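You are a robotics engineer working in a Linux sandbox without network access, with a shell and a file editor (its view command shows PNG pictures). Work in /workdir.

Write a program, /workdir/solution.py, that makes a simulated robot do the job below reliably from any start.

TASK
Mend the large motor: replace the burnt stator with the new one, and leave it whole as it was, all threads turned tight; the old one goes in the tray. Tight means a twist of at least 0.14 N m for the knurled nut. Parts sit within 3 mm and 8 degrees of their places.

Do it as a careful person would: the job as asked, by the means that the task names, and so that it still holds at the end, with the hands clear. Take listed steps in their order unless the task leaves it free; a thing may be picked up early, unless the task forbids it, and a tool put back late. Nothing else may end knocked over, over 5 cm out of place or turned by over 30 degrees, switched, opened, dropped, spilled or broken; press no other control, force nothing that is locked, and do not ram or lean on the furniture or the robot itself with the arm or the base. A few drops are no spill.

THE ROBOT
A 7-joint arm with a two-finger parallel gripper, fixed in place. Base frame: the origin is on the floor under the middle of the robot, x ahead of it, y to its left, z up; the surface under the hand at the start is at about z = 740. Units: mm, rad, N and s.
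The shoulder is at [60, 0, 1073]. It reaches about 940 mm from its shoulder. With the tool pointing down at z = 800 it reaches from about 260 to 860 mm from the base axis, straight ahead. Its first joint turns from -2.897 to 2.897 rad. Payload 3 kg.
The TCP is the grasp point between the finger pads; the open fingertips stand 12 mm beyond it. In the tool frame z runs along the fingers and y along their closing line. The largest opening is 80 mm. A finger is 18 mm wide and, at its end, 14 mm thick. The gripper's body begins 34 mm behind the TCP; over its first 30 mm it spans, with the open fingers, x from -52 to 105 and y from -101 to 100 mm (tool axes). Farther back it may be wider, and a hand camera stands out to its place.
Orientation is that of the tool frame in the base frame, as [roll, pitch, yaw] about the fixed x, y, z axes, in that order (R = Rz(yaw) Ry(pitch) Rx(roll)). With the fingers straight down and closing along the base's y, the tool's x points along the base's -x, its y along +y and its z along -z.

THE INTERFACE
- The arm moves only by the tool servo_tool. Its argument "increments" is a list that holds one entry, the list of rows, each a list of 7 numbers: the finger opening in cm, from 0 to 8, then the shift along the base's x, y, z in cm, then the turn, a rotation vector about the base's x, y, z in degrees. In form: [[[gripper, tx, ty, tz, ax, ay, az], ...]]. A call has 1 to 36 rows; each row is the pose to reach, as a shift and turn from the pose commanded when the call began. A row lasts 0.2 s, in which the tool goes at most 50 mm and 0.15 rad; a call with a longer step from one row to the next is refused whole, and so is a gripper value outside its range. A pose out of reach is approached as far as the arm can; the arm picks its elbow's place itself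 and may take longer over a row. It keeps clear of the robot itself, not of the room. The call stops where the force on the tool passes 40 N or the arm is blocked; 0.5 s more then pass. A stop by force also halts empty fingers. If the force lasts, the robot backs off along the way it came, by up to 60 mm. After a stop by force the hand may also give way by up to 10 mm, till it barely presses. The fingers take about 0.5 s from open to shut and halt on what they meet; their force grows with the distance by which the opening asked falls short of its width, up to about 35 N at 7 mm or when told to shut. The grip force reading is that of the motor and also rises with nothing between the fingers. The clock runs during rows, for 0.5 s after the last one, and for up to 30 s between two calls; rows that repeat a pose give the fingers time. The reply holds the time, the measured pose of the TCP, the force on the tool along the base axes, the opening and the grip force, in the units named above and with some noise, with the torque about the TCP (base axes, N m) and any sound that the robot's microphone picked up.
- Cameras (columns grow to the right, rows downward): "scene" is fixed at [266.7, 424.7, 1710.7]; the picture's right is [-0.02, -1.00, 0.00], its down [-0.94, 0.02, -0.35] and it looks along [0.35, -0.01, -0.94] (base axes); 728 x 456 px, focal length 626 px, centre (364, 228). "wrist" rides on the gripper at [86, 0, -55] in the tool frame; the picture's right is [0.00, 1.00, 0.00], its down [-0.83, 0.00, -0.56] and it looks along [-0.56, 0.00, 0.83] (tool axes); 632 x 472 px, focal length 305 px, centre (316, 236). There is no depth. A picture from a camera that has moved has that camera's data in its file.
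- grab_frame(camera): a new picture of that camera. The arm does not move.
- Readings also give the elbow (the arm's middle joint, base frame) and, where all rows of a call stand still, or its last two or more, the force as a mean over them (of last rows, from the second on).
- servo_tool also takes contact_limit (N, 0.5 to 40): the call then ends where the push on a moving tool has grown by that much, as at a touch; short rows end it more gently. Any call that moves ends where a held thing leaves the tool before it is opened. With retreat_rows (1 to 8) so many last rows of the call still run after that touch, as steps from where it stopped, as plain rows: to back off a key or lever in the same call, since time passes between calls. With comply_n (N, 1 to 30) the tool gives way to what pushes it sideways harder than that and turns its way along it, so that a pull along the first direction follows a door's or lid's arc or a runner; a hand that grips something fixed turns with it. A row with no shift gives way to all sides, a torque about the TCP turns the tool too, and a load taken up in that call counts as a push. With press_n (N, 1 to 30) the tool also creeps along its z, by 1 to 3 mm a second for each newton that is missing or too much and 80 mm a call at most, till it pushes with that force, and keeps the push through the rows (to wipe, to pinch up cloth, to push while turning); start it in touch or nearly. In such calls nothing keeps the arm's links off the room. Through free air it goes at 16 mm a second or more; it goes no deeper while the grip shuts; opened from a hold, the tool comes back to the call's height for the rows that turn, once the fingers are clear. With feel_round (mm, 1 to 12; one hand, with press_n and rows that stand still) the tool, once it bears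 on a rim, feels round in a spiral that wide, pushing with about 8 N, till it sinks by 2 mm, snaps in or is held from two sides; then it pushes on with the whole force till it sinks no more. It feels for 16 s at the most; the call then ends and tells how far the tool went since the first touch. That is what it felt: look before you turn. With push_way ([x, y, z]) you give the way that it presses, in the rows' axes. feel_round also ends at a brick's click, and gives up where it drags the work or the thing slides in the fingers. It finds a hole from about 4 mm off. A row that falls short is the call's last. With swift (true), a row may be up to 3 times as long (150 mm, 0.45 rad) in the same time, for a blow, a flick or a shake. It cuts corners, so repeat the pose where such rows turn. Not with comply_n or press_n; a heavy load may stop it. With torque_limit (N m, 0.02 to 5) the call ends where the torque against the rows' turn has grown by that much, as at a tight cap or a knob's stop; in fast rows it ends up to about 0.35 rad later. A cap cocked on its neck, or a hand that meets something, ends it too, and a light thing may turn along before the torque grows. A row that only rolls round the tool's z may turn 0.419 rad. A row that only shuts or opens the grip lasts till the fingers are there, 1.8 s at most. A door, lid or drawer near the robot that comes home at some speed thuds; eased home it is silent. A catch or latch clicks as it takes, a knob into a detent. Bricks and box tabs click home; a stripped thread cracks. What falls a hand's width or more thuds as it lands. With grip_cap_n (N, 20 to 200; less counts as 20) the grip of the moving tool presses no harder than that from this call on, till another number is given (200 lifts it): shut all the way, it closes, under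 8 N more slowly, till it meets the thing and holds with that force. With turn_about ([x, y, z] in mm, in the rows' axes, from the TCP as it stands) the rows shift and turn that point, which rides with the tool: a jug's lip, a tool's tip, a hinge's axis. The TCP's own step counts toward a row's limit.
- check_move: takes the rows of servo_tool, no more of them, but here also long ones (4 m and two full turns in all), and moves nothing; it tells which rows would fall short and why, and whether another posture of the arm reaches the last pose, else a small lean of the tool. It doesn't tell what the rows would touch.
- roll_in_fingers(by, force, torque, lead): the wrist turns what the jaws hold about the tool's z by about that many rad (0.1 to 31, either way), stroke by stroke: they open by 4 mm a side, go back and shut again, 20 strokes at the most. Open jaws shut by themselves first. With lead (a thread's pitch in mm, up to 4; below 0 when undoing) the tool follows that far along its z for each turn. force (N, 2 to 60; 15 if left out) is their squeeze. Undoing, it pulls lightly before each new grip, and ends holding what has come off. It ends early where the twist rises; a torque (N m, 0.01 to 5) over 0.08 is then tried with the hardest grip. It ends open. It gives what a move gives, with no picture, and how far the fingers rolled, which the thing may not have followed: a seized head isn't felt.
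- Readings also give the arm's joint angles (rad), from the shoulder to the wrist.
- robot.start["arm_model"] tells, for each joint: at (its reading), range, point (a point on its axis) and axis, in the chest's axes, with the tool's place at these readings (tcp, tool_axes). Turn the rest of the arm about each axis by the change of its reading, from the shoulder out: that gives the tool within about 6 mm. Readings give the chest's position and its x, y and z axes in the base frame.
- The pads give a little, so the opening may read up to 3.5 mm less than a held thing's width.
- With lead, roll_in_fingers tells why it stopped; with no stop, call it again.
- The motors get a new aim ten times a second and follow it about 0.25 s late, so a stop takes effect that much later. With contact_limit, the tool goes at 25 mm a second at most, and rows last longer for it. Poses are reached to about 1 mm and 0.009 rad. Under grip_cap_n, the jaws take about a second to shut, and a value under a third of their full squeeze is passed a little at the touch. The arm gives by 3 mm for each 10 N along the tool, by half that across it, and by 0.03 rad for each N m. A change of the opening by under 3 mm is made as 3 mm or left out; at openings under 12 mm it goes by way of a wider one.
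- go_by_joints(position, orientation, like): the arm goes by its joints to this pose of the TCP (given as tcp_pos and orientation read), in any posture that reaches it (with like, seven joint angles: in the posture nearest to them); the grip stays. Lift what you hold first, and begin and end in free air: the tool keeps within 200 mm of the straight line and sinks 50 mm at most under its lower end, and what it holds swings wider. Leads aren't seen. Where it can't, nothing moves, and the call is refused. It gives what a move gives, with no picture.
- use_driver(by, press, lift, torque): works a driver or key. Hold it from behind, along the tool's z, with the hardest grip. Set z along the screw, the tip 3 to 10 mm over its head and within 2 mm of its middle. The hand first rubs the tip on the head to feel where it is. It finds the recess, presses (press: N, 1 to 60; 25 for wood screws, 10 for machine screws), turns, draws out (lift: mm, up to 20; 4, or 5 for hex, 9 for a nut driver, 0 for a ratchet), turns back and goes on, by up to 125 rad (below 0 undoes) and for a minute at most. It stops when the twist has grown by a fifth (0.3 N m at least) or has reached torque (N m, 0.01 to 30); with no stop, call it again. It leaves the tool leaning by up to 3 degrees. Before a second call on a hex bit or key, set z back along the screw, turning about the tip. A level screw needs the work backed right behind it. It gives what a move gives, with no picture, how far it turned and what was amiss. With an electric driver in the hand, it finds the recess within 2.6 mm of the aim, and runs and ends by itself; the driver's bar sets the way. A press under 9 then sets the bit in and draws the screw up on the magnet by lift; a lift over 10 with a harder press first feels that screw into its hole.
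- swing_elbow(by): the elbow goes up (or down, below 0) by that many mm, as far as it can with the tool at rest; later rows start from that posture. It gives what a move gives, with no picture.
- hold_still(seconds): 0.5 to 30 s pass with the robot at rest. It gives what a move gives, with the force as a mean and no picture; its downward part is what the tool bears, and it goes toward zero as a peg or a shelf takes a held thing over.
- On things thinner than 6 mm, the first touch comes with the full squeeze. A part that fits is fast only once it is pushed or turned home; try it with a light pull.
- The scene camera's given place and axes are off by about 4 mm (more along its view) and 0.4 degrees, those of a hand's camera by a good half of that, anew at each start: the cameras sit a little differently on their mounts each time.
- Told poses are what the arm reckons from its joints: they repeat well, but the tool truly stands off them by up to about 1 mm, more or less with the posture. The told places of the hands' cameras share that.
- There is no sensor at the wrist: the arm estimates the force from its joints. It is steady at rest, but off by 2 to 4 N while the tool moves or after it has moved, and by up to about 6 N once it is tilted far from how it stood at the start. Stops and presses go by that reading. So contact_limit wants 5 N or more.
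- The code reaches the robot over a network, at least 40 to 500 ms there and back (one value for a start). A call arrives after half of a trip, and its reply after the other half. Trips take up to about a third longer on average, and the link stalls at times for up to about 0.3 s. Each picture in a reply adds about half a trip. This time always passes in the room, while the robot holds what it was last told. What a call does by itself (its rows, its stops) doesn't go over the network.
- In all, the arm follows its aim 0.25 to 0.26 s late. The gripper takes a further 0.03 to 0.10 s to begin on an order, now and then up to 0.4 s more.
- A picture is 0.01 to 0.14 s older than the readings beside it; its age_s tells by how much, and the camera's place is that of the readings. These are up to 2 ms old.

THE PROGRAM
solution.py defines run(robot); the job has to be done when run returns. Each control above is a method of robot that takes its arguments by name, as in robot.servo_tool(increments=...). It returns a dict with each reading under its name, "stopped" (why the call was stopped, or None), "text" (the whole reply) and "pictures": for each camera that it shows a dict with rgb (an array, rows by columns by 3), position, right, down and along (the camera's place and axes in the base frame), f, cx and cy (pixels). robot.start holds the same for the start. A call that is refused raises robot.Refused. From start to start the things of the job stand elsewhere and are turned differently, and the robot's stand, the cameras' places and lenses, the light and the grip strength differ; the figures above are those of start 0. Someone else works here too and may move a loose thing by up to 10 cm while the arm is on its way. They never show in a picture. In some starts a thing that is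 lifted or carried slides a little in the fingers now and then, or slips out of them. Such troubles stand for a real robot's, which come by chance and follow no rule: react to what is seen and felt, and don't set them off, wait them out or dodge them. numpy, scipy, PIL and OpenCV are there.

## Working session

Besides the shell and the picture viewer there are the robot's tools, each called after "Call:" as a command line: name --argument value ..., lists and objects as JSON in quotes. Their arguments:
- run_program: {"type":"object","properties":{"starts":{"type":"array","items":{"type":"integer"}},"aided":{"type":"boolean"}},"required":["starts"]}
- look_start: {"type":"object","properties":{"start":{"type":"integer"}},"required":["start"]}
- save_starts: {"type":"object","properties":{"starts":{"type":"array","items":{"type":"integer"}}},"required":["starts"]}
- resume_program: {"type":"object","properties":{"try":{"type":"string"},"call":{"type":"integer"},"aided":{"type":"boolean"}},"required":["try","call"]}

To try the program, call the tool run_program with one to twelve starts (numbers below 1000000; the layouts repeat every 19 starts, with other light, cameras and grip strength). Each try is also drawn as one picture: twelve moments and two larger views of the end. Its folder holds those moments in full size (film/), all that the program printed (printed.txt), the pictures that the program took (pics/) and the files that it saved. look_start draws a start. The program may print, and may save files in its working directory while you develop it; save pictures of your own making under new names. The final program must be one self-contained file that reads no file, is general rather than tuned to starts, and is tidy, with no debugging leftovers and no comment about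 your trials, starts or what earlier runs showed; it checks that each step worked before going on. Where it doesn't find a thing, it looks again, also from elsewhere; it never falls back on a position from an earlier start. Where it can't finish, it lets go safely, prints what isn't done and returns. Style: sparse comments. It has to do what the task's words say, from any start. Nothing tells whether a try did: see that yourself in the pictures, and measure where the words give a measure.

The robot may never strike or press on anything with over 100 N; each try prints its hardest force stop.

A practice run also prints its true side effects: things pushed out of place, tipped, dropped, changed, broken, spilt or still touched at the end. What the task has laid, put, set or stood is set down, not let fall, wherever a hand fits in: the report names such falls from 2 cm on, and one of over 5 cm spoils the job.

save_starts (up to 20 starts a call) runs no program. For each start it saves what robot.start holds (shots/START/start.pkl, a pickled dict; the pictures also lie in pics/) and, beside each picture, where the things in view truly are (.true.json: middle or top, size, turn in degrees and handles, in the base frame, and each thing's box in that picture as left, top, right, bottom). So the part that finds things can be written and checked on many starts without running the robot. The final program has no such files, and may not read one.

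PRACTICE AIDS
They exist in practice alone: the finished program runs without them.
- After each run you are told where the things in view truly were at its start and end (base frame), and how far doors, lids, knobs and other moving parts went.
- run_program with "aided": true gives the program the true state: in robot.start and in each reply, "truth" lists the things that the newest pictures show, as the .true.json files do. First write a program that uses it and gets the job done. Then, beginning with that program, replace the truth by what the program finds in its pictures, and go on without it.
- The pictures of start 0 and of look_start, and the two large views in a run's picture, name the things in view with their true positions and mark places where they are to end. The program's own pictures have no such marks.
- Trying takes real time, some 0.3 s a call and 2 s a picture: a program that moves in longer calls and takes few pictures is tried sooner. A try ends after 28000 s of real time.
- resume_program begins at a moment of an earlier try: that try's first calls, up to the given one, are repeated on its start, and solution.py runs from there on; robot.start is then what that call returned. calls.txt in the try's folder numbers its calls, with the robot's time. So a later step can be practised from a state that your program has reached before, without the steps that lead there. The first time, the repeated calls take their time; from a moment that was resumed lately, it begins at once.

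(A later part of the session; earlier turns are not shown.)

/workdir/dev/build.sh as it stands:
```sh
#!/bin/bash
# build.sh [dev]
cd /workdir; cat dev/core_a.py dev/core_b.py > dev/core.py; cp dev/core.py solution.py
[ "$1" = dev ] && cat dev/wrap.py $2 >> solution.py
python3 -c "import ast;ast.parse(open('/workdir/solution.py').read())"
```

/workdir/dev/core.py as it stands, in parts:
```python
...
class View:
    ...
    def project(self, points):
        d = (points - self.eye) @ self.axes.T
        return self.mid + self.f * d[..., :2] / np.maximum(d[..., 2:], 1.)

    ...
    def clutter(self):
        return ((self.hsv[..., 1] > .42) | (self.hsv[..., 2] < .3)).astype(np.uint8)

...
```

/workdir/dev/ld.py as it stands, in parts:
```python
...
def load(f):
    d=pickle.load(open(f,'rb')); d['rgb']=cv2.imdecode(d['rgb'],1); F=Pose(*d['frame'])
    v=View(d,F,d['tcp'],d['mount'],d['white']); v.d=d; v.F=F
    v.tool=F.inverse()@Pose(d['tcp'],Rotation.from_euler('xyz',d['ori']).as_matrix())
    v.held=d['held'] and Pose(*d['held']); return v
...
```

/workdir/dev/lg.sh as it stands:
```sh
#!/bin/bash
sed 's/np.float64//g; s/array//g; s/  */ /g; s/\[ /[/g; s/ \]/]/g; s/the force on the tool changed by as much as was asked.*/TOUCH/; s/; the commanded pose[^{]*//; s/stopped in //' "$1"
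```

Call:
run_program --starts '[1001,1002,1003,1004,1005,1006,1007,1008,1009,1010,1011,1012]' --aided false

```text
start 1001: the program ran to its end; ended at 530 s after 246 calls; force stops 0; side effects: none; picture: runs/033_start1001/film.png
truly, at the start (base frame, mm): new stator middle [260.0, 414.0, 752.0], turned 119.0 degrees; motor bell middle [213.0, 572.0, 783.0], turned 0.0 degrees; knurled nut middle [213.0, 572.0, 817.0], turned 0.0 degrees; burnt stator middle [213.0, 565.0, 771.0], turned 0.0 degrees; scrap top [342.0, 533.0, 744.0], turned 18.0 degrees
truly, at the end (base frame, mm): new stator middle [213.0, 564.0, 771.0], turned 0.0 degrees; spacer sleeve middle [213.0, 572.0, 790.0], turned 0.0 degrees; motor bell middle [213.0, 572.0, 783.0], turned 0.0 degrees; ball bearing middle [213.0, 572.0, 804.0], turned 0.0 degrees; knurled nut middle [213.0, 572.0, 817.0], turned 2.0 degrees; burnt stator middle [337.0, 527.0, 756.0], turned -40.0 degrees; scrap top [342.0, 533.0, 744.0], turned 18.0 degrees; tray middle [342.0, 533.0, 752.0], turned 18.0 degrees; yellow plug middle [-22.0, 516.0, 745.0], turned 0.0 degrees; yellow plug middle [-62.0, 516.0, 745.0], turned 0.0 degrees; charging lead middle [-22.0, 619.0, 743.0]; yellow plug middle [-102.0, 516.0, 745.0], turned 0.0 degrees; charging lead middle [-62.0, 619.0, 743.0]; charging lead middle [-102.0, 619.0, 743.0]; yellow plug middle [-22.0, 722.0, 745.0], turned 0.0 degrees
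The motor is mended.

start 1002: the program ran to its end; ended at 523 s after 247 calls; force stops 0; side effects: none; picture: runs/033_start1002/film.png
truly, at the start (base frame, mm): new stator middle [705.0, 479.0, 752.0], turned -151.0 degrees; motor bell middle [626.0, 395.0, 783.0], turned -45.0 degrees; ball bearing middle [626.0, 395.0, 804.0], turned -45.0 degrees; knurled nut middle [626.0, 395.0, 817.0], turned -45.0 degrees; burnt stator middle [621.0, 390.0, 771.0], turned -45.0 degrees; scrap top [658.0, 270.0, 744.0], turned -60.0 degrees; tray middle [658.0, 270.0, 752.0], turned -60.0 degrees; yellow plug middle [420.0, 522.0, 745.0], turned -45.0 degrees
truly, at the end (base frame, mm): new stator middle [621.0, 390.0, 771.0], turned -45.0 degrees; spacer sleeve middle [626.0, 395.0, 790.0], turned -45.0 degrees; motor bell middle [625.0, 396.0, 783.0], turned -45.0 degrees; ball bearing middle [626.0, 395.0, 804.0], turned -45.0 degrees; knurled nut middle [626.0, 395.0, 817.0], turned -38.0 degrees; burnt stator middle [654.0, 265.0, 756.0], turned -45.0 degrees; scrap top [658.0, 270.0, 744.0], turned -60.0 degrees; tray middle [658.0, 270.0, 752.0], turned -60.0 degrees; yellow plug middle [420.0, 522.0, 745.0], turned -45.0 degrees; yellow plug middle [392.0, 550.0, 745.0], turned -45.0 degrees; charging lead middle [493.0, 595.0, 743.0]; yellow plug middle [363.0, 578.0, 745.0], turned -45.0 degrees; charging lead middle [464.0, 623.0, 743.0]; charging lead middle [436.0, 651.0, 743.0]; yellow plug middle [566.0, 668.0, 745.0], turned -45.0 degrees
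The motor is mended.

start 1003: the program ran to its end; ended at 547 s after 262 calls; force stops 0; side effects: none; picture: runs/033_start1003/film.png
truly, at the start (base frame, mm): new stator middle [561.0, 536.0, 752.0], turned -7.0 degrees; motor bell middle [520.0, 431.0, 783.0], turned -45.0 degrees; ball bearing middle [520.0, 431.0, 804.0], turned -45.0 degrees; knurled nut middle [520.0, 431.0, 817.0], turned -45.0 degrees; burnt stator middle [514.0, 426.0, 771.0], turned -45.0 degrees; scrap top [556.0, 295.0, 744.0], turned -13.0 degrees; yellow plug middle [314.0, 557.0, 745.0], turned -45.0 degrees; yellow plug middle [286.0, 586.0, 745.0], turned -45.0 degrees; yellow plug middle [257.0, 614.0, 745.0], turned -45.0 degrees; charging lead middle [387.0, 630.0, 743.0]; charging lead middle [358.0, 658.0, 743.0]; charging lead middle [330.0, 687.0, 743.0]
truly, at the end (base frame, mm): new stator middle [514.0, 426.0, 771.0], turned -45.0 degrees; spacer sleeve middle [519.0, 431.0, 790.0], turned -45.0 degrees; motor bell middle [520.0, 431.0, 783.0], turned -43.0 degrees; ball bearing middle [520.0, 430.0, 804.0], turned -45.0 degrees; knurled nut middle [520.0, 431.0, 817.0], turned 59.0 degrees; burnt stator middle [552.0, 290.0, 756.0], turned -45.0 degrees; scrap top [556.0, 295.0, 744.0], turned -13.0 degrees; tray middle [556.0, 295.0, 752.0], turned -13.0 degrees; yellow plug middle [314.0, 557.0, 745.0], turned -45.0 degrees; yellow plug middle [286.0, 586.0, 745.0], turned -45.0 degrees; charging lead middle [387.0, 630.0, 743.0]; yellow plug middle [257.0, 614.0, 745.0], turned -45.0 degrees; charging lead middle [358.0, 658.0, 743.0]; charging lead middle [330.0, 687.0, 743.0]; yellow plug middle [459.0, 703.0, 745.0], turned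 -45.0 degrees
Trying again: the arm stopped on its way (stopped in row 6: the held thing left the tool; the commanded pose is now the measured one).
The motor is mended.

start 1004: the program ran to its end; ended at 498 s after 253 calls; force stops 0; side effects: none; picture: runs/033_start1004/film.png
truly, at the start (base frame, mm): new stator middle [548.0, 484.0, 752.0], turned 31.0 degrees; spacer sleeve middle [484.0, 395.0, 790.0], turned -45.0 degrees; motor bell middle [484.0, 395.0, 783.0], turned -45.0 degrees; ball bearing middle [484.0, 395.0, 804.0], turned -45.0 degrees; knurled nut middle [484.0, 395.0, 817.0], turned -45.0 degrees; burnt stator middle [479.0, 390.0, 771.0], turned -45.0 degrees; scrap top [587.0, 330.0, 744.0], turned -15.0 degrees; tray middle [587.0, 330.0, 752.0], turned -15.0 degrees
truly, at the end (base frame, mm): new stator middle [479.0, 391.0, 771.0], turned -45.0 degrees; spacer sleeve middle [485.0, 396.0, 790.0], turned -45.0 degrees; motor bell middle [484.0, 396.0, 783.0], turned -45.0 degrees; ball bearing middle [485.0, 395.0, 804.0], turned -45.0 degrees; knurled nut middle [484.0, 395.0, 817.0], turned -158.0 degrees; burnt stator middle [584.0, 325.0, 756.0], turned -45.0 degrees; scrap top [587.0, 330.0, 744.0], turned -15.0 degrees; tray middle [587.0, 330.0, 752.0], turned -15.0 degrees; yellow plug middle [278.0, 522.0, 745.0], turned -45.0 degrees; yellow plug middle [250.0, 550.0, 745.0], turned -45.0 degrees; charging lead middle [351.0, 595.0, 743.0]; yellow plug middle [222.0, 578.0, 745.0], turned -45.0 degrees; charging lead middle [323.0, 623.0, 743.0]; charging lead middle [295.0, 651.0, 743.0]; yellow plug middle [424.0, 668.0, 745.0], turned -45.0 degrees
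The motor is mended.

start 1005: the program ran to its end; ended at 566 s after 268 calls; force stops 0; side effects: none; picture: runs/033_start1005/film.png
truly, at the start (base frame, mm): new stator middle [704.0, 373.0, 752.0], turned -75.0 degrees; motor bell middle [555.0, 325.0, 783.0], turned -45.0 degrees; ball bearing middle [555.0, 325.0, 804.0], turned -45.0 degrees; knurled nut middle [555.0, 325.0, 817.0], turned -45.0 degrees; burnt stator middle [550.0, 319.0, 771.0], turned -45.0 degrees; scrap top [632.0, 193.0, 744.0], turned -43.0 degrees; yellow plug middle [349.0, 451.0, 745.0], turned -45.0 degrees; yellow plug middle [321.0, 479.0, 745.0], turned -45.0 degrees; yellow plug middle [293.0, 508.0, 745.0], turned -45.0 degrees; charging lead middle [422.0, 524.0, 743.0]; charging lead middle [394.0, 552.0, 743.0]; charging lead middle [366.0, 581.0, 743.0]
truly, at the end (base frame, mm): new stator middle [550.0, 319.0, 771.0], turned -45.0 degrees; spacer sleeve middle [555.0, 325.0, 790.0], turned -45.0 degrees; motor bell middle [556.0, 325.0, 783.0], turned -45.0 degrees; ball bearing middle [555.0, 324.0, 804.0], turned -45.0 degrees; knurled nut middle [555.0, 325.0, 817.0], turned 59.0 degrees; burnt stator middle [626.0, 195.0, 756.0], turned -104.0 degrees; scrap top [632.0, 193.0, 744.0], turned -43.0 degrees; tray middle [632.0, 193.0, 752.0], turned -43.0 degrees; yellow plug middle [349.0, 451.0, 745.0], turned -45.0 degrees; yellow plug middle [321.0, 479.0, 745.0], turned -45.0 degrees; charging lead middle [422.0, 524.0, 743.0]; yellow plug middle [293.0, 508.0, 745.0], turned -45.0 degrees; charging lead middle [394.0, 552.0, 743.0]; charging lead middle [366.0, 581.0, 743.0]; yellow plug middle [495.0, 597.0, 745.0],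 turned -45.0 degrees
Trying again: the knurled nut has slid in the fingers.
The motor is mended.

start 1006: the program ran to its end; ended at 509 s after 256 calls; force stops 0; side effects: none; picture: runs/033_start1006/film.png
truly, at the start (base frame, mm): new stator middle [574.0, 555.0, 752.0], turned -159.0 degrees; motor bell middle [520.0, 431.0, 783.0], turned -45.0 degrees; ball bearing middle [520.0, 431.0, 804.0], turned -45.0 degrees; knurled nut middle [520.0, 431.0, 817.0], turned -45.0 degrees; burnt stator middle [514.0, 426.0, 771.0], turned -45.0 degrees; scrap top [670.0, 365.0, 744.0], turned -41.0 degrees
truly, at the end (base frame, mm): new stator middle [514.0, 426.0, 771.0], turned -45.0 degrees; spacer sleeve middle [520.0, 430.0, 790.0], turned -45.0 degrees; motor bell middle [519.0, 431.0, 783.0], turned -45.0 degrees; ball bearing middle [520.0, 431.0, 804.0], turned -45.0 degrees; knurled nut middle [520.0, 431.0, 817.0], turned 59.0 degrees; burnt stator middle [668.0, 370.0, 756.0], turned -115.0 degrees; scrap top [670.0, 365.0, 744.0], turned -41.0 degrees; yellow plug middle [314.0, 557.0, 745.0], turned -45.0 degrees; tray middle [670.0, 365.0, 752.0], turned -41.0 degrees; yellow plug middle [286.0, 586.0, 745.0], turned -45.0 degrees; charging lead middle [387.0, 630.0, 743.0]; yellow plug middle [257.0, 614.0, 745.0], turned -45.0 degrees; charging lead middle [358.0, 658.0, 743.0]; charging lead middle [330.0, 687.0, 743.0]; yellow plug middle [459.0, 703.0, 745.0], turned -45.0 degrees
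The motor is mended.

start 1007: the program ran to its end; ended at 489 s after 254 calls; force stops 0; side effects: none; picture: runs/033_start1007/film.png
truly, at the start (base frame, mm): new stator middle [507.0, 568.0, 752.0], turned -61.0 degrees; motor bell middle [520.0, 431.0, 783.0], turned -45.0 degrees; ball bearing middle [520.0, 431.0, 804.0], turned -45.0 degrees; knurled nut middle [520.0, 431.0, 817.0], turned -45.0 degrees; burnt stator middle [514.0, 426.0, 771.0], turned -45.0 degrees; scrap top [660.0, 359.0, 744.0], turned -39.0 degrees; yellow plug middle [314.0, 557.0, 745.0], turned -45.0 degrees; yellow plug middle [286.0, 586.0, 745.0], turned -45.0 degrees; yellow plug middle [257.0, 614.0, 745.0], turned -45.0 degrees; charging lead middle [387.0, 630.0, 743.0]
truly, at the end (base frame, mm): new stator middle [514.0, 426.0, 771.0], turned -45.0 degrees; spacer sleeve middle [520.0, 430.0, 790.0], turned -45.0 degrees; motor bell middle [520.0, 431.0, 783.0], turned -45.0 degrees; ball bearing middle [520.0, 431.0, 804.0], turned -45.0 degrees; knurled nut middle [520.0, 431.0, 817.0], turned 60.0 degrees; burnt stator middle [655.0, 360.0, 756.0], turned -105.0 degrees; scrap top [660.0, 359.0, 744.0], turned -39.0 degrees; yellow plug middle [314.0, 557.0, 745.0], turned -45.0 degrees; tray middle [660.0, 359.0, 752.0], turned -39.0 degrees; yellow plug middle [286.0, 586.0, 745.0], turned -45.0 degrees; charging lead middle [387.0, 630.0, 743.0]; yellow plug middle [257.0, 614.0, 745.0], turned -45.0 degrees; charging lead middle [358.0, 658.0, 743.0]; charging lead middle [330.0, 687.0, 743.0]; yellow plug middle [459.0, 703.0, 745.0], turned -45.0 degrees
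The motor is mended.

start 1008: the program ran to its end; ended at 610 s after 293 calls; force stops 1, the hardest at 40 N; side effects: none; picture: runs/033_start1008/film.png
truly, at the start (base frame, mm): new stator middle [134.0, 744.0, 752.0], turned 147.0 degrees; motor bell middle [163.0, 672.0, 783.0], turned 0.0 degrees; knurled nut middle [163.0, 672.0, 817.0], turned 0.0 degrees; burnt stator middle [163.0, 665.0, 771.0], turned 0.0 degrees; scrap top [263.0, 606.0, 744.0], turned -2.0 degrees
truly, at the end (base frame, mm): new stator middle [163.0, 665.0, 771.0], turned 0.0 degrees; spacer sleeve middle [163.0, 671.0, 790.0], turned 0.0 degrees; motor bell middle [163.0, 672.0, 783.0], turned 0.0 degrees; ball bearing middle [163.0, 672.0, 804.0], turned 5.0 degrees; knurled nut middle [163.0, 672.0, 817.0], turned 8.0 degrees; burnt stator middle [263.0, 600.0, 756.0], turned 0.0 degrees; scrap top [263.0, 606.0, 744.0], turned -2.0 degrees; tray middle [263.0, 606.0, 752.0], turned -2.0 degrees; yellow plug middle [-72.0, 616.0, 745.0], turned 0.0 degrees; yellow plug middle [-112.0, 616.0, 745.0], turned 0.0 degrees; charging lead middle [-72.0, 719.0, 743.0]; yellow plug middle [-152.0, 616.0, 745.0], turned 0.0 degrees; charging lead middle [-112.0, 719.0, 743.0]; charging lead middle [-152.0, 719.0, 743.0]; yellow plug middle [-72.0, 822.0, 745.0], turned 0.0 degrees
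Trying again: the hand did not get to the new stator.
Trying again: the hand did not get to the new stator.
Trying again: the knurled nut is not in the fingers.
The motor is mended.

start 1009: the program ran to its end; ended at 565 s after 248 calls; force stops 0; side effects: none; picture: runs/033_start1009/film.png
truly, at the start (base frame, mm): new stator middle [515.0, 344.0, 752.0], turned 79.0 degrees; motor bell middle [626.0, 395.0, 783.0], turned -45.0 degrees; ball bearing middle [626.0, 395.0, 804.0], turned -45.0 degrees; knurled nut middle [626.0, 395.0, 817.0], turned -45.0 degrees; burnt stator middle [621.0, 390.0, 771.0], turned -45.0 degrees; scrap top [693.0, 292.0, 744.0], turned -67.0 degrees; yellow plug middle [420.0, 522.0, 745.0], turned -45.0 degrees; tray middle [693.0, 292.0, 752.0], turned -67.0 degrees; yellow plug middle [392.0, 550.0, 745.0], turned -45.0 degrees; yellow plug middle [363.0, 578.0, 745.0], turned -45.0 degrees; charging lead middle [493.0, 595.0, 743.0]
truly, at the end (base frame, mm): new stator middle [620.0, 390.0, 771.0], turned -45.0 degrees; spacer sleeve middle [626.0, 395.0, 790.0], turned -45.0 degrees; motor bell middle [626.0, 396.0, 783.0], turned -45.0 degrees; ball bearing middle [626.0, 395.0, 804.0], turned -45.0 degrees; knurled nut middle [626.0, 395.0, 817.0], turned -41.0 degrees; burnt stator middle [691.0, 288.0, 756.0], turned -45.0 degrees; scrap top [693.0, 292.0, 744.0], turned -67.0 degrees; tray middle [693.0, 292.0, 752.0], turned -67.0 degrees; yellow plug middle [420.0, 522.0, 745.0], turned -45.0 degrees; yellow plug middle [392.0, 550.0, 745.0], turned -45.0 degrees; charging lead middle [493.0, 595.0, 743.0]; yellow plug middle [363.0, 578.0, 745.0], turned -45.0 degrees;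 charging lead middle [465.0, 623.0, 743.0]; charging lead middle [436.0, 651.0, 743.0]; yellow plug middle [566.0, 668.0, 745.0], turned -45.0 degrees
The motor is mended.

start 1010: the program ran to its end; ended at 507 s after 261 calls; force stops 0; side effects: none; picture: runs/033_start1010/film.png
truly, at the start (base frame, mm): new stator middle [544.0, 402.0, 752.0], turned -134.0 degrees; motor bell middle [661.0, 431.0, 783.0], turned -45.0 degrees; ball bearing middle [661.0, 431.0, 804.0], turned -45.0 degrees; knurled nut middle [661.0, 431.0, 817.0], turned -45.0 degrees; burnt stator middle [656.0, 426.0, 771.0], turned -45.0 degrees; scrap top [750.0, 323.0, 744.0], turned -71.0 degrees; yellow plug middle [455.0, 557.0, 745.0], turned -45.0 degrees; yellow plug middle [427.0, 586.0, 745.0], turned -45.0 degrees; yellow plug middle [399.0, 614.0, 745.0], turned -45.0 degrees; charging lead middle [528.0, 630.0, 743.0]; charging lead middle [500.0, 658.0, 743.0]; charging lead middle [471.0, 687.0, 743.0]
truly, at the end (base frame, mm): new stator middle [656.0, 426.0, 771.0], turned -45.0 degrees; spacer sleeve middle [662.0, 431.0, 790.0], turned -31.0 degrees; motor bell middle [661.0, 431.0, 783.0], turned -45.0 degrees; ball bearing middle [661.0, 430.0, 804.0], turned -45.0 degrees; knurled nut middle [661.0, 431.0, 817.0], turned 60.0 degrees; burnt stator middle [744.0, 323.0, 756.0], turned -95.0 degrees; scrap top [750.0, 323.0, 744.0], turned -71.0 degrees; tray middle [750.0, 323.0, 752.0], turned -71.0 degrees; yellow plug middle [455.0, 557.0, 745.0], turned -45.0 degrees; yellow plug middle [427.0, 586.0, 745.0], turned -45.0 degrees; charging lead middle [528.0, 630.0, 743.0]; yellow plug middle [399.0, 614.0, 745.0],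 turned -45.0 degrees; charging lead middle [500.0, 658.0, 743.0]; charging lead middle [471.0, 687.0, 743.0]; yellow plug middle [601.0, 703.0, 745.0], turned -45.0 degrees
Trying again: the spacer sleeve is no longer there.
The motor is mended.

start 1011: the program ran to its end; ended at 552 s after 285 calls; force stops 0; side effects: none; picture: runs/033_start1011/film.png
truly, at the start (base frame, mm): new stator middle [201.0, 750.0, 752.0], turned 16.0 degrees; motor bell middle [213.0, 572.0, 783.0], turned 0.0 degrees; knurled nut middle [213.0, 572.0, 817.0], turned 0.0 degrees; burnt stator middle [213.0, 565.0, 771.0], turned 0.0 degrees; scrap top [322.0, 469.0, 744.0], turned 15.0 degrees; tray middle [322.0, 469.0, 752.0], turned 15.0 degrees
truly, at the end (base frame, mm): new stator middle [213.0, 564.0, 771.0], turned 0.0 degrees; spacer sleeve middle [213.0, 572.0, 790.0], turned 20.0 degrees; motor bell middle [213.0, 572.0, 783.0], turned 0.0 degrees; ball bearing middle [213.0, 572.0, 804.0], turned 0.0 degrees; knurled nut middle [213.0, 572.0, 817.0], turned 4.0 degrees; burnt stator middle [322.0, 463.0, 756.0], turned 0.0 degrees; scrap top [322.0, 469.0, 744.0], turned 15.0 degrees; tray middle [322.0, 469.0, 752.0], turned 15.0 degrees; yellow plug middle [-22.0, 516.0, 745.0], turned 0.0 degrees; yellow plug middle [-62.0, 516.0, 745.0], turned 0.0 degrees; charging lead middle [-22.0, 619.0, 743.0]; yellow plug middle [-102.0, 516.0, 745.0], turned 0.0 degrees; charging lead middle [-62.0, 619.0, 743.0]; charging lead middle [-102.0, 619.0, 743.0]; yellow plug middle [-22.0, 722.0, 745.0], turned 0.0 degrees
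Trying again: the spacer sleeve is no longer there.
Trying again: the knurled nut has slid in the fingers.
The motor is mended.

start 1012: the program ran to its end; ended at 516 s after 254 calls; force stops 0; side effects: none; picture: runs/033_start1012/film.png
truly, at the start (base frame, mm): new stator middle [853.0, -21.0, 752.0], turned -179.0 degrees; motor bell middle [672.0, -63.0, 783.0], turned -90.0 degrees; ball bearing middle [672.0, -63.0, 804.0], turned -90.0 degrees; knurled nut middle [672.0, -63.0, 817.0], turned -90.0 degrees; burnt stator middle [665.0, -63.0, 771.0], turned -90.0 degrees; scrap top [676.0, -197.0, 744.0], turned -99.0 degrees; yellow plug middle [616.0, 172.0, 745.0], turned -90.0 degrees; yellow plug middle [616.0, 212.0, 745.0], turned -90.0 degrees; yellow plug middle [616.0, 252.0, 745.0], turned -90.0 degrees; charging lead middle [719.0, 172.0, 743.0]; charging lead middle [719.0, 212.0, 743.0]; charging lead middle [719.0, 252.0, 743.0]
truly, at the end (base frame, mm): new stator middle [665.0, -63.0, 771.0], turned -90.0 degrees; spacer sleeve middle [672.0, -64.0, 790.0], turned -90.0 degrees; motor bell middle [671.0, -63.0, 783.0], turned -90.0 degrees; ball bearing middle [672.0, -63.0, 804.0], turned -90.0 degrees; knurled nut middle [672.0, -63.0, 817.0], turned -87.0 degrees; burnt stator middle [673.0, -192.0, 756.0], turned -140.0 degrees; scrap top [676.0, -197.0, 744.0], turned -99.0 degrees; tray middle [676.0, -197.0, 752.0], turned -99.0 degrees; yellow plug middle [616.0, 172.0, 745.0], turned -90.0 degrees; yellow plug middle [616.0, 212.0, 745.0], turned -90.0 degrees; charging lead middle [719.0, 172.0, 743.0]; yellow plug middle [616.0, 252.0, 745.0], turned -90.0 degrees; charging lead middle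 [719.0, 212.0, 743.0]; charging lead middle [719.0, 252.0, 743.0]; yellow plug middle [822.0, 172.0, 745.0], turned -90.0 degrees
The motor is mended.
```

```bash
cd /workdir; cp solution.py dev/final_033.py; ls runs/033_start1004; tail -n 22 runs/033_start1004/calls.txt | cut -c1-220; echo; grep -n -i "stop\|left\|limit" runs/033_start1008/calls.txt | cut -c1-240 | head -30
```

```text
calls.txt
film
film.png
pics
printed.txt
solution.py
232 440.7 s servo_tool
233 444.3 s servo_tool
234 446.3 s servo_tool
235 450.1 s servo_tool
236 452.1 s servo_tool
237 455.7 s servo_tool
238 457.7 s servo_tool
239 461.5 s servo_tool
240 467.7 s servo_tool
241 471.5 s servo_tool
242 478.1 s servo_tool
243 482.1 s servo_tool
244 483.4 s servo_tool
245 486.0 s servo_tool
246 487.4 s servo_tool
247 490.0 s servo_tool
248 491.4 s servo_tool
249 492.8 s servo_tool
250 494.0 s servo_tool
251 496.2 s servo_tool
252 496.3 s grab_frame
253 498.2 s servo_tool
```

View /workdir/runs/033_start1008/film.png

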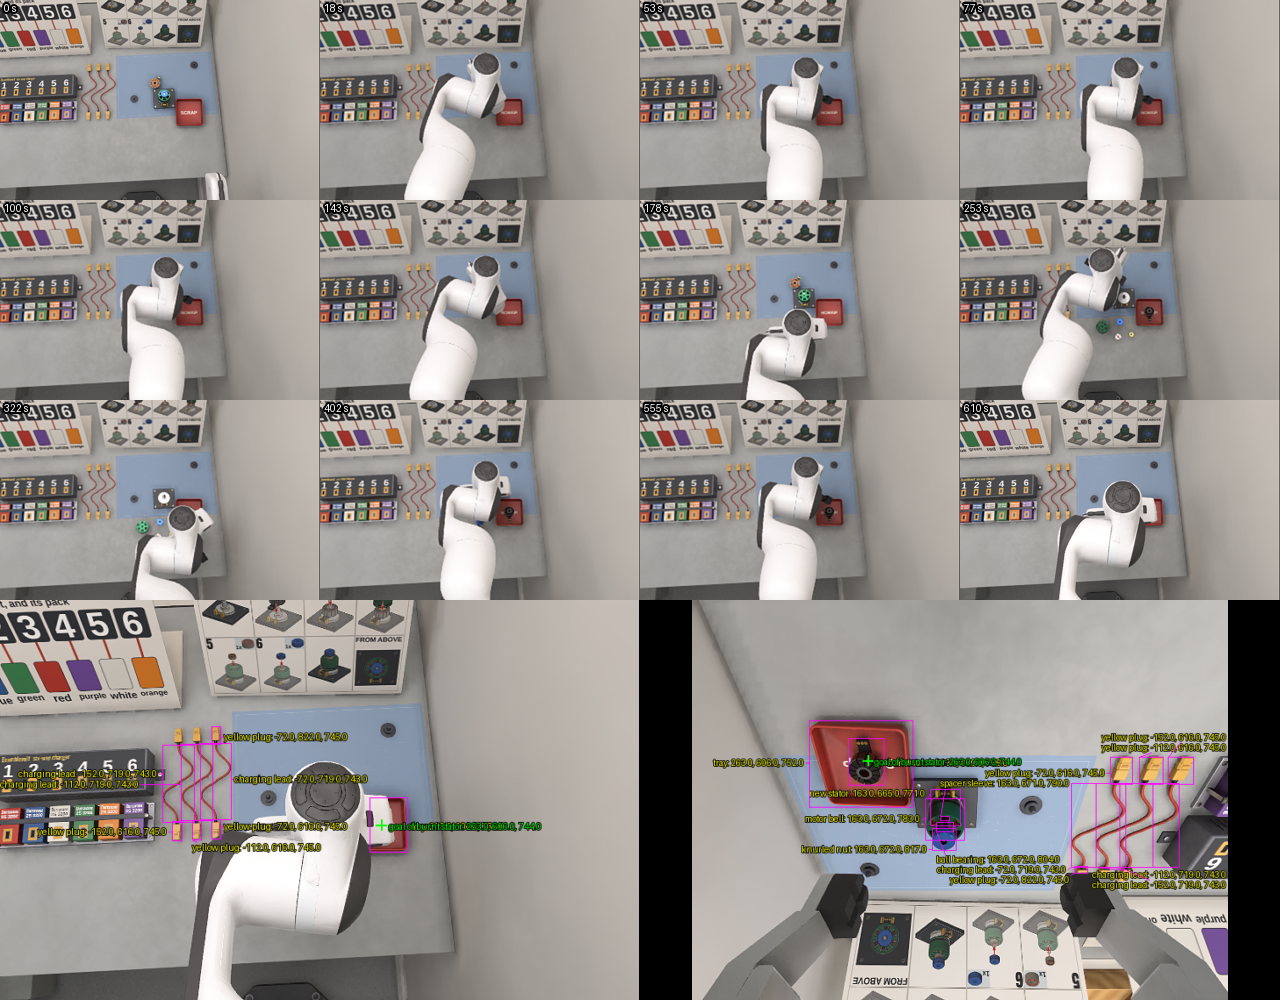

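```bash
cd /workdir && dev/build.sh dev && echo ok
```

```text
ok
```

Call:
run_program --starts '[1008,1004,1003]' --aided true

```text
start 1008: the program ran to its end; ended at 619 s after 290 calls; force stops 0; side effects: none; picture: runs/034_start1008/film.png
truly, at the start (base frame, mm): new stator middle [134.0, 744.0, 752.0], turned 147.0 degrees; motor bell middle [163.0, 672.0, 783.0], turned 0.0 degrees; knurled nut middle [163.0, 672.0, 817.0], turned 0.0 degrees; burnt stator middle [163.0, 665.0, 771.0], turned 0.0 degrees; scrap top [263.0, 606.0, 744.0], turned -2.0 degrees
truly, at the end (base frame, mm): new stator middle [163.0, 665.0, 771.0], turned 0.0 degrees; spacer sleeve middle [163.0, 672.0, 790.0], turned 2.0 degrees; motor bell middle [163.0, 672.0, 783.0], turned 0.0 degrees; ball bearing middle [163.0, 672.0, 804.0], turned 0.0 degrees; knurled nut middle [163.0, 672.0, 817.0], turned 124.0 degrees; burnt stator middle [263.0, 601.0, 756.0], turned 0.0 degrees; scrap top [263.0, 606.0, 744.0], turned -2.0 degrees; tray middle [263.0, 606.0, 752.0], turned -2.0 degrees; yellow plug middle [-72.0, 616.0, 745.0], turned 0.0 degrees; yellow plug middle [-112.0, 616.0, 745.0], turned 0.0 degrees; charging lead middle [-72.0, 719.0, 743.0]; yellow plug middle [-152.0, 616.0, 745.0], turned 0.0 degrees; charging lead middle [-112.0, 719.0, 743.0]; charging lead middle [-152.0, 719.0, 743.0]; yellow plug middle [-72.0, 822.0, 745.0], turned 0.0 degrees
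Trying again: the hand did not get to the new stator.
Trying again: the hand did not get to the new stator.
The motor is mended.
clock 619.0

start 1004: the program ran to its end; ended at 498 s after 251 calls; force stops 0; side effects: none; picture: runs/034_start1004/film.png
truly, at the start (base frame, mm): new stator middle [548.0, 484.0, 752.0], turned 31.0 degrees; spacer sleeve middle [484.0, 395.0, 790.0], turned -45.0 degrees; motor bell middle [484.0, 395.0, 783.0], turned -45.0 degrees; ball bearing middle [484.0, 395.0, 804.0], turned -45.0 degrees; knurled nut middle [484.0, 395.0, 817.0], turned -45.0 degrees; burnt stator middle [479.0, 390.0, 771.0], turned -45.0 degrees; scrap top [587.0, 330.0, 744.0], turned -15.0 degrees; tray middle [587.0, 330.0, 752.0], turned -15.0 degrees
truly, at the end (base frame, mm): new stator middle [480.0, 390.0, 771.0], turned -45.0 degrees; spacer sleeve middle [485.0, 395.0, 790.0], turned -45.0 degrees; motor bell middle [484.0, 395.0, 783.0], turned -45.0 degrees; ball bearing middle [484.0, 395.0, 804.0], turned -45.0 degrees; knurled nut middle [484.0, 395.0, 817.0], turned -42.0 degrees; burnt stator middle [583.0, 326.0, 756.0], turned -45.0 degrees; scrap top [587.0, 330.0, 744.0], turned -15.0 degrees; tray middle [587.0, 330.0, 752.0], turned -15.0 degrees; yellow plug middle [278.0, 522.0, 745.0], turned -45.0 degrees; yellow plug middle [250.0, 550.0, 745.0], turned -45.0 degrees; charging lead middle [351.0, 595.0, 743.0]; yellow plug middle [222.0, 578.0, 745.0], turned -45.0 degrees; charging lead middle [323.0, 623.0, 743.0]; charging lead middle [295.0, 651.0, 743.0]; yellow plug middle [424.0, 668.0, 745.0], turned -45.0 degrees
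The motor is mended.
clock 498.3

start 1003: the program ran to its end; ended at 535 s after 253 calls; force stops 0; side effects: none; picture: runs/034_start1003/film.png
truly, at the start (base frame, mm): new stator middle [561.0, 536.0, 752.0], turned -7.0 degrees; motor bell middle [520.0, 431.0, 783.0], turned -45.0 degrees; ball bearing middle [520.0, 431.0, 804.0], turned -45.0 degrees; knurled nut middle [520.0, 431.0, 817.0], turned -45.0 degrees; burnt stator middle [514.0, 426.0, 771.0], turned -45.0 degrees; scrap top [556.0, 295.0, 744.0], turned -13.0 degrees; yellow plug middle [314.0, 557.0, 745.0], turned -45.0 degrees; yellow plug middle [286.0, 586.0, 745.0], turned -45.0 degrees; yellow plug middle [257.0, 614.0, 745.0], turned -45.0 degrees; charging lead middle [387.0, 630.0, 743.0]; charging lead middle [358.0, 658.0, 743.0]; charging lead middle [330.0, 687.0, 743.0]
truly, at the end (base frame, mm): new stator middle [514.0, 426.0, 771.0], turned -45.0 degrees; spacer sleeve middle [520.0, 430.0, 790.0], turned -11.0 degrees; motor bell middle [520.0, 431.0, 783.0], turned -45.0 degrees; ball bearing middle [520.0, 431.0, 804.0], turned -22.0 degrees; knurled nut middle [520.0, 431.0, 817.0], turned 59.0 degrees; burnt stator middle [552.0, 289.0, 756.0], turned -45.0 degrees; scrap top [556.0, 295.0, 744.0], turned -13.0 degrees; tray middle [556.0, 295.0, 752.0], turned -13.0 degrees; yellow plug middle [314.0, 557.0, 745.0], turned -45.0 degrees; yellow plug middle [286.0, 586.0, 745.0], turned -45.0 degrees; charging lead middle [387.0, 630.0, 743.0]; yellow plug middle [257.0, 614.0, 745.0], turned -45.0 degrees; charging lead middle [358.0, 658.0, 743.0]; charging lead middle [330.0, 687.0, 743.0]; yellow plug middle [459.0, 703.0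, 745.0], turned -45.0 degrees
The motor is mended.
clock 534.8
```

```bash
cd /workdir && dev/lg.sh runs/034_start1008/log.txt | awk '/>> pick new stator/{f=1} f' | head -n 75 | cut -c1-250
```

```text
>> pick new stator
>> locate new stator
>> inspect new stator 
126 254.7 servo [-31.7 37.2 874.9] yaw 0.0 tilt 0.2 F [-1.1 -1.6 -0.1] Tz 0.1 w 49.2 elb -95 
127 pic v019 wrist
 fit new stator [-35.08 64.2 763.38] hd 57.1 tilt 10.3 moved [-0.1 0. -0.] agree 0.96 shows 1.00 true c [-29.4 71.2 752.] yaw 147 tilt 10
 found (([-35.08, 64.2 , 763.38]), 'hd 57.1 tilt 10.3') 0 true c [-29.4 71.2 752.] yaw 147 tilt 10
>> plan_grip new stator (([-35.08, 64.2 , 763.38]), 'hd 57.1 tilt 10.3')
 plan square True tool yaw -123 tilt 10 crowd 0
128 260.3 servo [-37.8 57.1 850.1] yaw -123.2 tilt 10.3 F [0.1 0. -2.] Tz 0.13 w 57.1 elb -172 
129 261.4 servo [-38.9 58.3 850.] yaw -123.1 tilt 10.3 F [-1.2 -0.5 -1.1] Tz 0.04 w 57.1 elb -172 
130 263.4 servo [-40. 58.8 802.3] yaw -122.7 tilt 10.4 F [-0.3 -0.1 -1.8] Tz 0.04 w 57.1 elb -169 
131 pic v020 wrist
 fit new stator [-34.54 64.05 763.4] hd 57.0 tilt 10.0 moved [0.5 -0.1 0.] agree 0.97 shows 0.83 true c [-29.4 71.2 752.] yaw 147 tilt 10
132 266.4 servo {'conta': 6} [-36.1 63.7 770.] yaw -123.1 tilt 10.2 F [-0.9 -1.6 0.8] Tz 0.13 w 57.1 elb -164 row 11: TOUCH
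!! pick the hand did not get to the new stator
>> back_off
133 267.7 servo [-36.2 63.7 769.9] yaw -123.1 tilt 10.2 F [-0.9 -1.6 -0.4] Tz 0.11 w 67.0 elb -164 
134 272.9 servo {'conta': 20} [-36.2 63.5 869.7] yaw -123.1 tilt 10.1 F [1. -1.7 -1.3] Tz -0.09 w 67.0 elb -164 
 after ('knurled ', ([-20.7, -100.8, 747.]), 'yaw', 64, 'tilt', 0) ('ball bea', ([-32.5, -158.8, 744.]), 'yaw', 0, 'tilt', 0) ('motor be', ([-91.6, -113. , 757.]), 'yaw', 0, 'tilt', 0) ('spacer s', ([21.5, -150.6, 746.]), 'yaw', 1, 'tilt', 0) ('new s
>> pick new stator
>> locate new stator
>> inspect new stator 
135 278.6 servo [-15.6 49.2 875.5] yaw 51.6 tilt 0.2 F [-0.3 -1. -0.9] Tz -0.04 w 67.0 elb -68 
136 pic v021 wrist
 fit new stator [-34.99 64.34 763.43] hd 57.1 tilt 10.3 moved [-0. 0. 0.] agree 0.95 shows 0.88 true c [-29.4 71.2 752.] yaw 147 tilt 10
 found (([-34.99, 64.34, 763.43]), 'hd 57.1 tilt 10.3') 0 true c [-29.4 71.2 752.] yaw 147 tilt 10
>> plan_grip new stator (([-34.99, 64.34, 763.43]), 'hd 57.1 tilt 10.3')
 plan square True tool yaw 87 tilt 10 crowd 7
137 281.9 servo [-38.7 58.6 849.7] yaw 87.0 tilt 10.5 F [0.8 -2.2 -1.6] Tz 0.13 w 57.1 elb -69 
138 285.3 servo {'conta': 6} [-39. 58.2 802.5] yaw 87.0 tilt 10.4 F [0.1 -1.4 0.1] Tz -0.05 w 57.1 elb -71 
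139 pic v022 wrist
 fit new stator [-34.32 64. 763.43] hd 57.0 tilt 10.1 moved [0.7 -0.3 0.] agree 0.96 shows 0.79 true c [-29.4 71.2 752.] yaw 147 tilt 10
140 287.9 servo {'conta': 6} [-34.7 63. 771.6] yaw 86.9 tilt 10.1 F [-0.4 -1.8 -0.2] Tz 0.17 w 57.1 elb -66 row 9: TOUCH
!! pick the hand did not get to the new stator
>> back_off
141 289.4 servo [-34.7 63.1 772.5] yaw 86.9 tilt 10.0 F [-0.1 -0.3 2.1] Tz -0.01 w 67.0 elb -66 
142 294.4 servo {'conta': 20} [-35.2 62.7 869.6] yaw 86.9 tilt 10.1 F [-0.3 0.1 -1.2] Tz -0.09 w 67.3 elb -66 
 after ('knurled ', ([-20.7, -100.8, 747.]), 'yaw', 64, 'tilt', 0) ('ball bea', ([-32.5, -158.8, 744.]), 'yaw', 0, 'tilt', 0) ('motor be', ([-91.6, -113. , 757.]), 'yaw', 0, 'tilt', 0) ('spacer s', ([21.5, -150.6, 746.]), 'yaw', 1, 'tilt', 0) ('new s
>> pick new stator
>> locate new stator
>> inspect new stator 
143 299.0 servo [-55.2 48.8 875.1] yaw -51.6 tilt 0.3 F [0.1 0.2 -1.3] Tz 0.06 w 67.3 elb -125 
144 pic v023 wrist
 fit new stator [-34.94 64.15 763.41] hd 57.1 tilt 10.3 moved [0. -0. 0.] agree 0.98 shows 0.92 true c [-29.4 71.2 752.] yaw 147 tilt 10
 found (([-34.94, 64.15, 763.41]), 'hd 57.1 tilt 10.3') 0 true c [-29.4 71.2 752.] yaw 147 tilt 10
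>> plan_grip new stator (([-34.94, 64.15, 763.41]), 'hd 57.1 tilt 10.3')
 plan square False tool yaw -2 tilt 10 crowd 25
145 302.8 servo [-38.8 57.9 850.1] yaw -2.6 tilt 10.3 F [0.1 -0.9 -0.7] Tz -0.01 w 57.1 elb -112 
146 306.2 servo {'conta': 6} [-39.1 58.1 801.9] yaw -2.8 tilt 10.3 F [-0.5 -1.2 -0.3] Tz 0.04 w 57.1 elb -110 
147 pic v024 wrist
 fit new stator [-34.48 64.46 763.43] hd 56.8 tilt 10.9 moved [0.5 0.3 0.] agree 0.81 shows 0.79 true c [-29.4 71.2 752.] yaw 147 tilt 10
148 309.5 servo {'conta': 6} [-34.6 64. 767.2] yaw -2.8 tilt 10.7 F [0.7 -0.4 -0.6] Tz 0.07 w 57.1 elb -106 
149 310.9 servo [-34.7 63.9 767.2] yaw -2.8 tilt 10.7 F [0.5 -0.5 -0.5] Tz 0.06 w 40.3 elb -106 
150 312.6 servo [-35.5 63.5 861.9] yaw -2.6 tilt 11.0 F [0.6 -1.5 -2.5] Tz 0.01 w 40.3 elb -110 
>> park new stator
151 316.0 servo [79.2 -178.3 861.7] yaw -91.6 tilt 0.2 F [0. -0.9 -1.8] Tz -0.03 w 40.3 elb -97 
152 pic v025 wrist
153 317.7 servo [79.5 -178.7 787.7] yaw -91.6 tilt 0.2 F [-1. -0. -1.9] Tz 0.11 w 40.3 elb -97 
154 320.8 servo {'conta': 6} [80.4 -177.9 769.1] yaw -91.6 tilt 0.2 F [-0.2 -2.4 -1.] Tz -0.04 w 40.3 elb -94 row 12: TOUCH
155 322.2 servo [80.4 -177.9 769.1] yaw -91.6 tilt 0.2 F [-0.3 -2.1 -1.5] Tz -0.04 w 57.1 elb -94 
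156 323.8 servo [79.8 -177.9 850.] yaw -91.6 tilt 0.2 F [0.4 -1.4 -1.3] Tz 0.09 w 57.1 elb -98 
>> pick new stator
>> locate new stator
>> inspect new stator 
157 325.9 servo [60.7 -193.8 875.2] yaw -51.7 tilt 0.0 F [0.6 -0.9 -0.8] Tz 0.01 w 57.1 elb -85 
158 pic v026 wrist
 fit new stator [77.72 -176.85 763.33] hd -31.2 tilt 9.8 moved [-0. 0.1 -0.1] agree 0.96 shows 0.96 true c [86.6 -182.3 752.] yaw 59 tilt 10
 found (([77.72, -176.85, 763.33]), 'hd -31.2 tilt 9.8') 0 true c [86.6 -182.3 752.] yaw 59 tilt 10
>> plan_grip new stator (([77.72, -176.85, 763.33]), 'hd -31.2 tilt 9.8')
 plan square True tool yaw 28 tilt 10 crowd 0
159 330.5 servo [71. -173.6 849.9] yaw 28.2 tilt 9.8 F [0.5 -1.2 -0.6] Tz 0.11 w 57.1 elb -80 
160 331.7 servo [71. -173.4 802.2] yaw 28.1 tilt 9.9 F [0.9 -1. -0.6] Tz 0.0 w 57.1 elb -77 
161 pic v027 wrist
 fit new stator [78.28 -177.27 763.07] hd -31.3 tilt 9.8 moved [0.6 -0.4 -0.3] agree 0.96 shows 0.88 true c [86.6 -182.3 752.] yaw 59 tilt 10
```

```bash
cd /workdir && for d in runs/034_start1008 runs/034_start1004; do dev/lg.sh $d/log.txt | tail -n 30 | grep  "torqu\|turned\|fit" | cut -c1-190; echo; done; for d in runs/032_* runs/034_*; do echo -n "$d: "; dev/lg.sh $d/log.txt | awk '/>> screw_on/{f=1} f' | grep "turned\|fit knur" | awk '/turned/{n++; if(n==1) printf "first %s yaw %s; ", $7, $9; y=$9; z=$7} /fit/{h=$6} END{print n, "strokes, end yaw", y, "seen top", h}'; done
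```

```text
275 578.2 servo {'torqu': 0.4} [0.5 0. 823.] yaw -60.0 tilt 0.1 F [1.9 -2.4 -1.6] Tz 0.04 w 26.7 elb -122 
 turned 2.094 true c [-0.1 -0.7 817.] yaw -111 tilt 0
277 588.8 servo {'torqu': 0.4} [0.9 -0.1 822.1] yaw -54.5 tilt 0.3 F [0.3 -1.2 -1.5] Tz -0.06 w 26.4 elb -117 row 27: the torque grew by the amount asked
 turned 1.998 true c [-0.1 -0.7 817.] yaw 138 tilt 0
279 598.1 servo {'torqu': 0.4} [0.3 0.3 821.9] yaw -14.9 tilt 0.1 F [0.3 -1. -1.2] Tz 0.07 w 26.4 elb -96 row 19: the torque grew by the amount asked
 turned 1.307 true c [-0.1 -0.7 817.] yaw 124 tilt 0
281 603.0 servo {'torqu': 0.4} [0. 0.2 821.8] yaw 48.1 tilt 0.1 F [0.7 -1.3 -0.9] Tz -0.16 w 26.4 elb -63 row 5: the torque grew by the amount asked
 turned 0.208 true c [-0.1 -0.7 817.] yaw 125 tilt 0
283 607.6 servo {'torqu': 0.3} [-0.3 0.3 821.8] yaw 46.7 tilt 0.1 F [0.4 -1.7 -0.5] Tz -0.16 w 26.4 elb -60 row 4: the torque grew by the amount asked
 turned 0.231 true c [-0.1 -0.7 817.] yaw 124 tilt 0
285 611.8 servo {'torqu': 0.3} [0.4 -0.1 821.6] yaw 48.9 tilt 0.1 F [-0.5 -0.4 -0.1] Tz -0.09 w 26.4 elb -57 row 3: the torque grew by the amount asked
 turned 0.193 true c [-0.1 -0.7 817.] yaw 124 tilt 0
 fit knurled nut [0.03 -0. 824.32] hd -90.0 tilt 0.0 moved [0. -0. 0.3] agree 0.99 shows 1.00 true c [-0.1 -0.7 817.] yaw 124 tilt 0

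 turned 2.095 true c [0.6 -0.3 817.] yaw 123 tilt 0
238 469.2 servo {'torqu': 0.4} [-0.7 -0.5 823.6] yaw -59.7 tilt 0.1 F [0.4 -1.4 -0.2] Tz 0.14 w 26.6 elb -80 
 turned 2.088 true c [0.6 -0.3 817.] yaw 14 tilt 0
240 477.2 servo {'torqu': 0.4} [0.4 -0.1 823.2] yaw 14.4 tilt 0.1 F [3.5 0.8 -0.2] Tz 0.05 w 26.7 elb -40 row 12: the torque grew by the amount asked
 turned 0.796 true c [0.6 -0.3 817.] yaw 3 tilt 0
242 482.1 servo {'torqu': 0.4} [-0.1 0.1 823.4] yaw 43.4 tilt 0.1 F [-1. 0.7 -0.4] Tz -0.06 w 26.7 elb -23 row 5: the torque grew by the amount asked
 turned 0.290 true c [0.6 -0.3 817.] yaw 3 tilt 0
244 486.8 servo {'torqu': 0.4} [-0.5 0.4 823.4] yaw 46.6 tilt 0.1 F [2.7 0.6 -1.6] Tz 0.05 w 26.6 elb -20 row 4: the torque grew by the amount asked
 turned 0.233 true c [0.6 -0.3 817.] yaw 3 tilt 0
246 491.3 servo {'torqu': 0.3} [0.2 -0.2 823.5] yaw 47.2 tilt 0.1 F [2.8 -0.3 -0.2] Tz -0.03 w 26.6 elb -18 row 4: the torque grew by the amount asked
 turned 0.224 true c [0.6 -0.3 817.] yaw 3 tilt 0
 fit knurled nut [0.03 0.01 824.65] hd -90.0 tilt 0.0 moved [0. 0. 0.2] agree 0.99 shows 1.00 true c [0.6 -0.3 817.] yaw 3 tilt 0

runs/032_start19: first 824.] yaw -15; 21 strokes, end yaw 104 seen top 824.32]
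runs/032_start21: first 824.] yaw -107; 21 strokes, end yaw 12 seen top 824.54]
runs/032_start22: first 824.] yaw -113; 21 strokes, end yaw 7 seen top 824.47]
runs/032_start23: first 824.] yaw -14; 21 strokes, end yaw 104 seen top 824.74]
runs/032_start24: first 824.] yaw -107; 23 strokes, end yaw 7 seen top 824.36]
runs/032_start25: first 824.] yaw -15; 21 strokes, end yaw 104 seen top 824.55]
runs/032_start27: first 824.] yaw -115; 21 strokes, end yaw 3 seen top 824.54]
runs/032_start28: first 824.] yaw -116; 21 strokes, end yaw 3 seen top 824.9]
runs/032_start33: first 824.] yaw -14; 21 strokes, end yaw 104 seen top 824.26]
runs/032_start34: first 824.] yaw -107; 21 strokes, end yaw 12 seen top 824.53]
runs/032_start35: first 824.] yaw -119; 21 strokes, end yaw 0 seen top 824.49]
runs/032_start37: first 824.] yaw -15; 23 strokes, end yaw 105 seen top 824.76]
runs/034_start1003: first 824.] yaw -16; 21 strokes, end yaw 104 seen top 824.32]
runs/034_start1004: first 824.] yaw -116; 22 strokes, end yaw 3 seen top 824.65]
runs/034_start1008: first 824.] yaw 5; 22 strokes, end yaw 124 seen top 824.32]
```

```bash
cd /workdir/dev && cat ld.py | head -30; cat > t15.py <<'E'
from ld import *
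ims=[]
for n,tool in ((19,None),(20,None),(22,None)):
    v=load(f'/workdir/runs/034_start1008/v{n:03d}.pkl')
    im=np.ascontiguousarray(v.d['rgb'] if 'rgb' in v.d else v.d['pic']['rgb']).astype(np.uint8)
    c=v.project(np.array([-25.,40,750])).astype(int)
    im2=im.copy(); im2[v.clutter()>0]//=2; im2[...,0][v.clutter()>0]+=100
    x0,y0=max(c[0]-150,0),max(c[1]-130,0)
    crop=lambda a: cv2.resize(cv2.copyMakeBorder(a,0,300,0,300,0)[y0:y0+260,x0:x0+300],(420,364))
    ims.append(np.vstack([crop(im),crop(im2)]))
cv2.imwrite('/tmp/m.png',np.hstack(ims)[...,::-1])
E
cd /workdir && python3 dev/t15.py
```

```text
import sys,pickle,re,glob; sys.path.insert(0,'/workdir/dev')
from core import *
np.set_printoptions(precision=2,suppress=True,linewidth=200)
PARTS={p.name:p for p in (NUT,BEARING,BELL,SLEEVE,NEW,BURNT)}
def load(f):
    d=pickle.load(open(f,'rb')); d['rgb']=cv2.imdecode(d['rgb'],1); F=Pose(*d['frame'])
    v=View(d,F,d['tcp'],d['mount'],d['white']); v.d=d; v.F=F
    v.tool=F.inverse()@Pose(d['tcp'],Rotation.from_euler('xyz',d['ori']).as_matrix())
    v.held=d['held'] and Pose(*d['held']); return v
def pics(pattern,marker):
    for lg in sorted(glob.glob(pattern+'/log.txt')):
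        L=open(lg).read().split('\n')
        for i,l in enumerate(L):
            if l.startswith(marker):
                for t in L[i+1:i+8]:
                    g=re.search(r'pic (v\d+)',t)
                    if g: yield lg[:-7]+g[1]+'.pkl', l; break
def tagged(pattern):
    for lg in sorted(glob.glob(pattern+'/log.txt')):
        for l in open(lg):
            g=re.match(r'@pic (\d+) (\w+ \w+) (\w+) true c \[(.*?)\] yaw (\S+) tilt (\S+)',l)
            if g: yield lg[:-7]+'v%03d.pkl'%int(g[1]), PARTS[g[2]], g[3], np.array(g[4].split(),float), float(g[5]), float(g[6])
def crop(v,c,half,n=200):
    px=v.project(np.array(c)); h=half*305/np.linalg.norm(v.eye-c); k=n/2/h
    M=np.array([[k,0,n/2-px[0]*k],[0,k,n/2-px[1]*k]]); return cv2.warpAffine(v.d['rgb'],M,(n,n),flags=cv2.INTER_CUBIC),M
```

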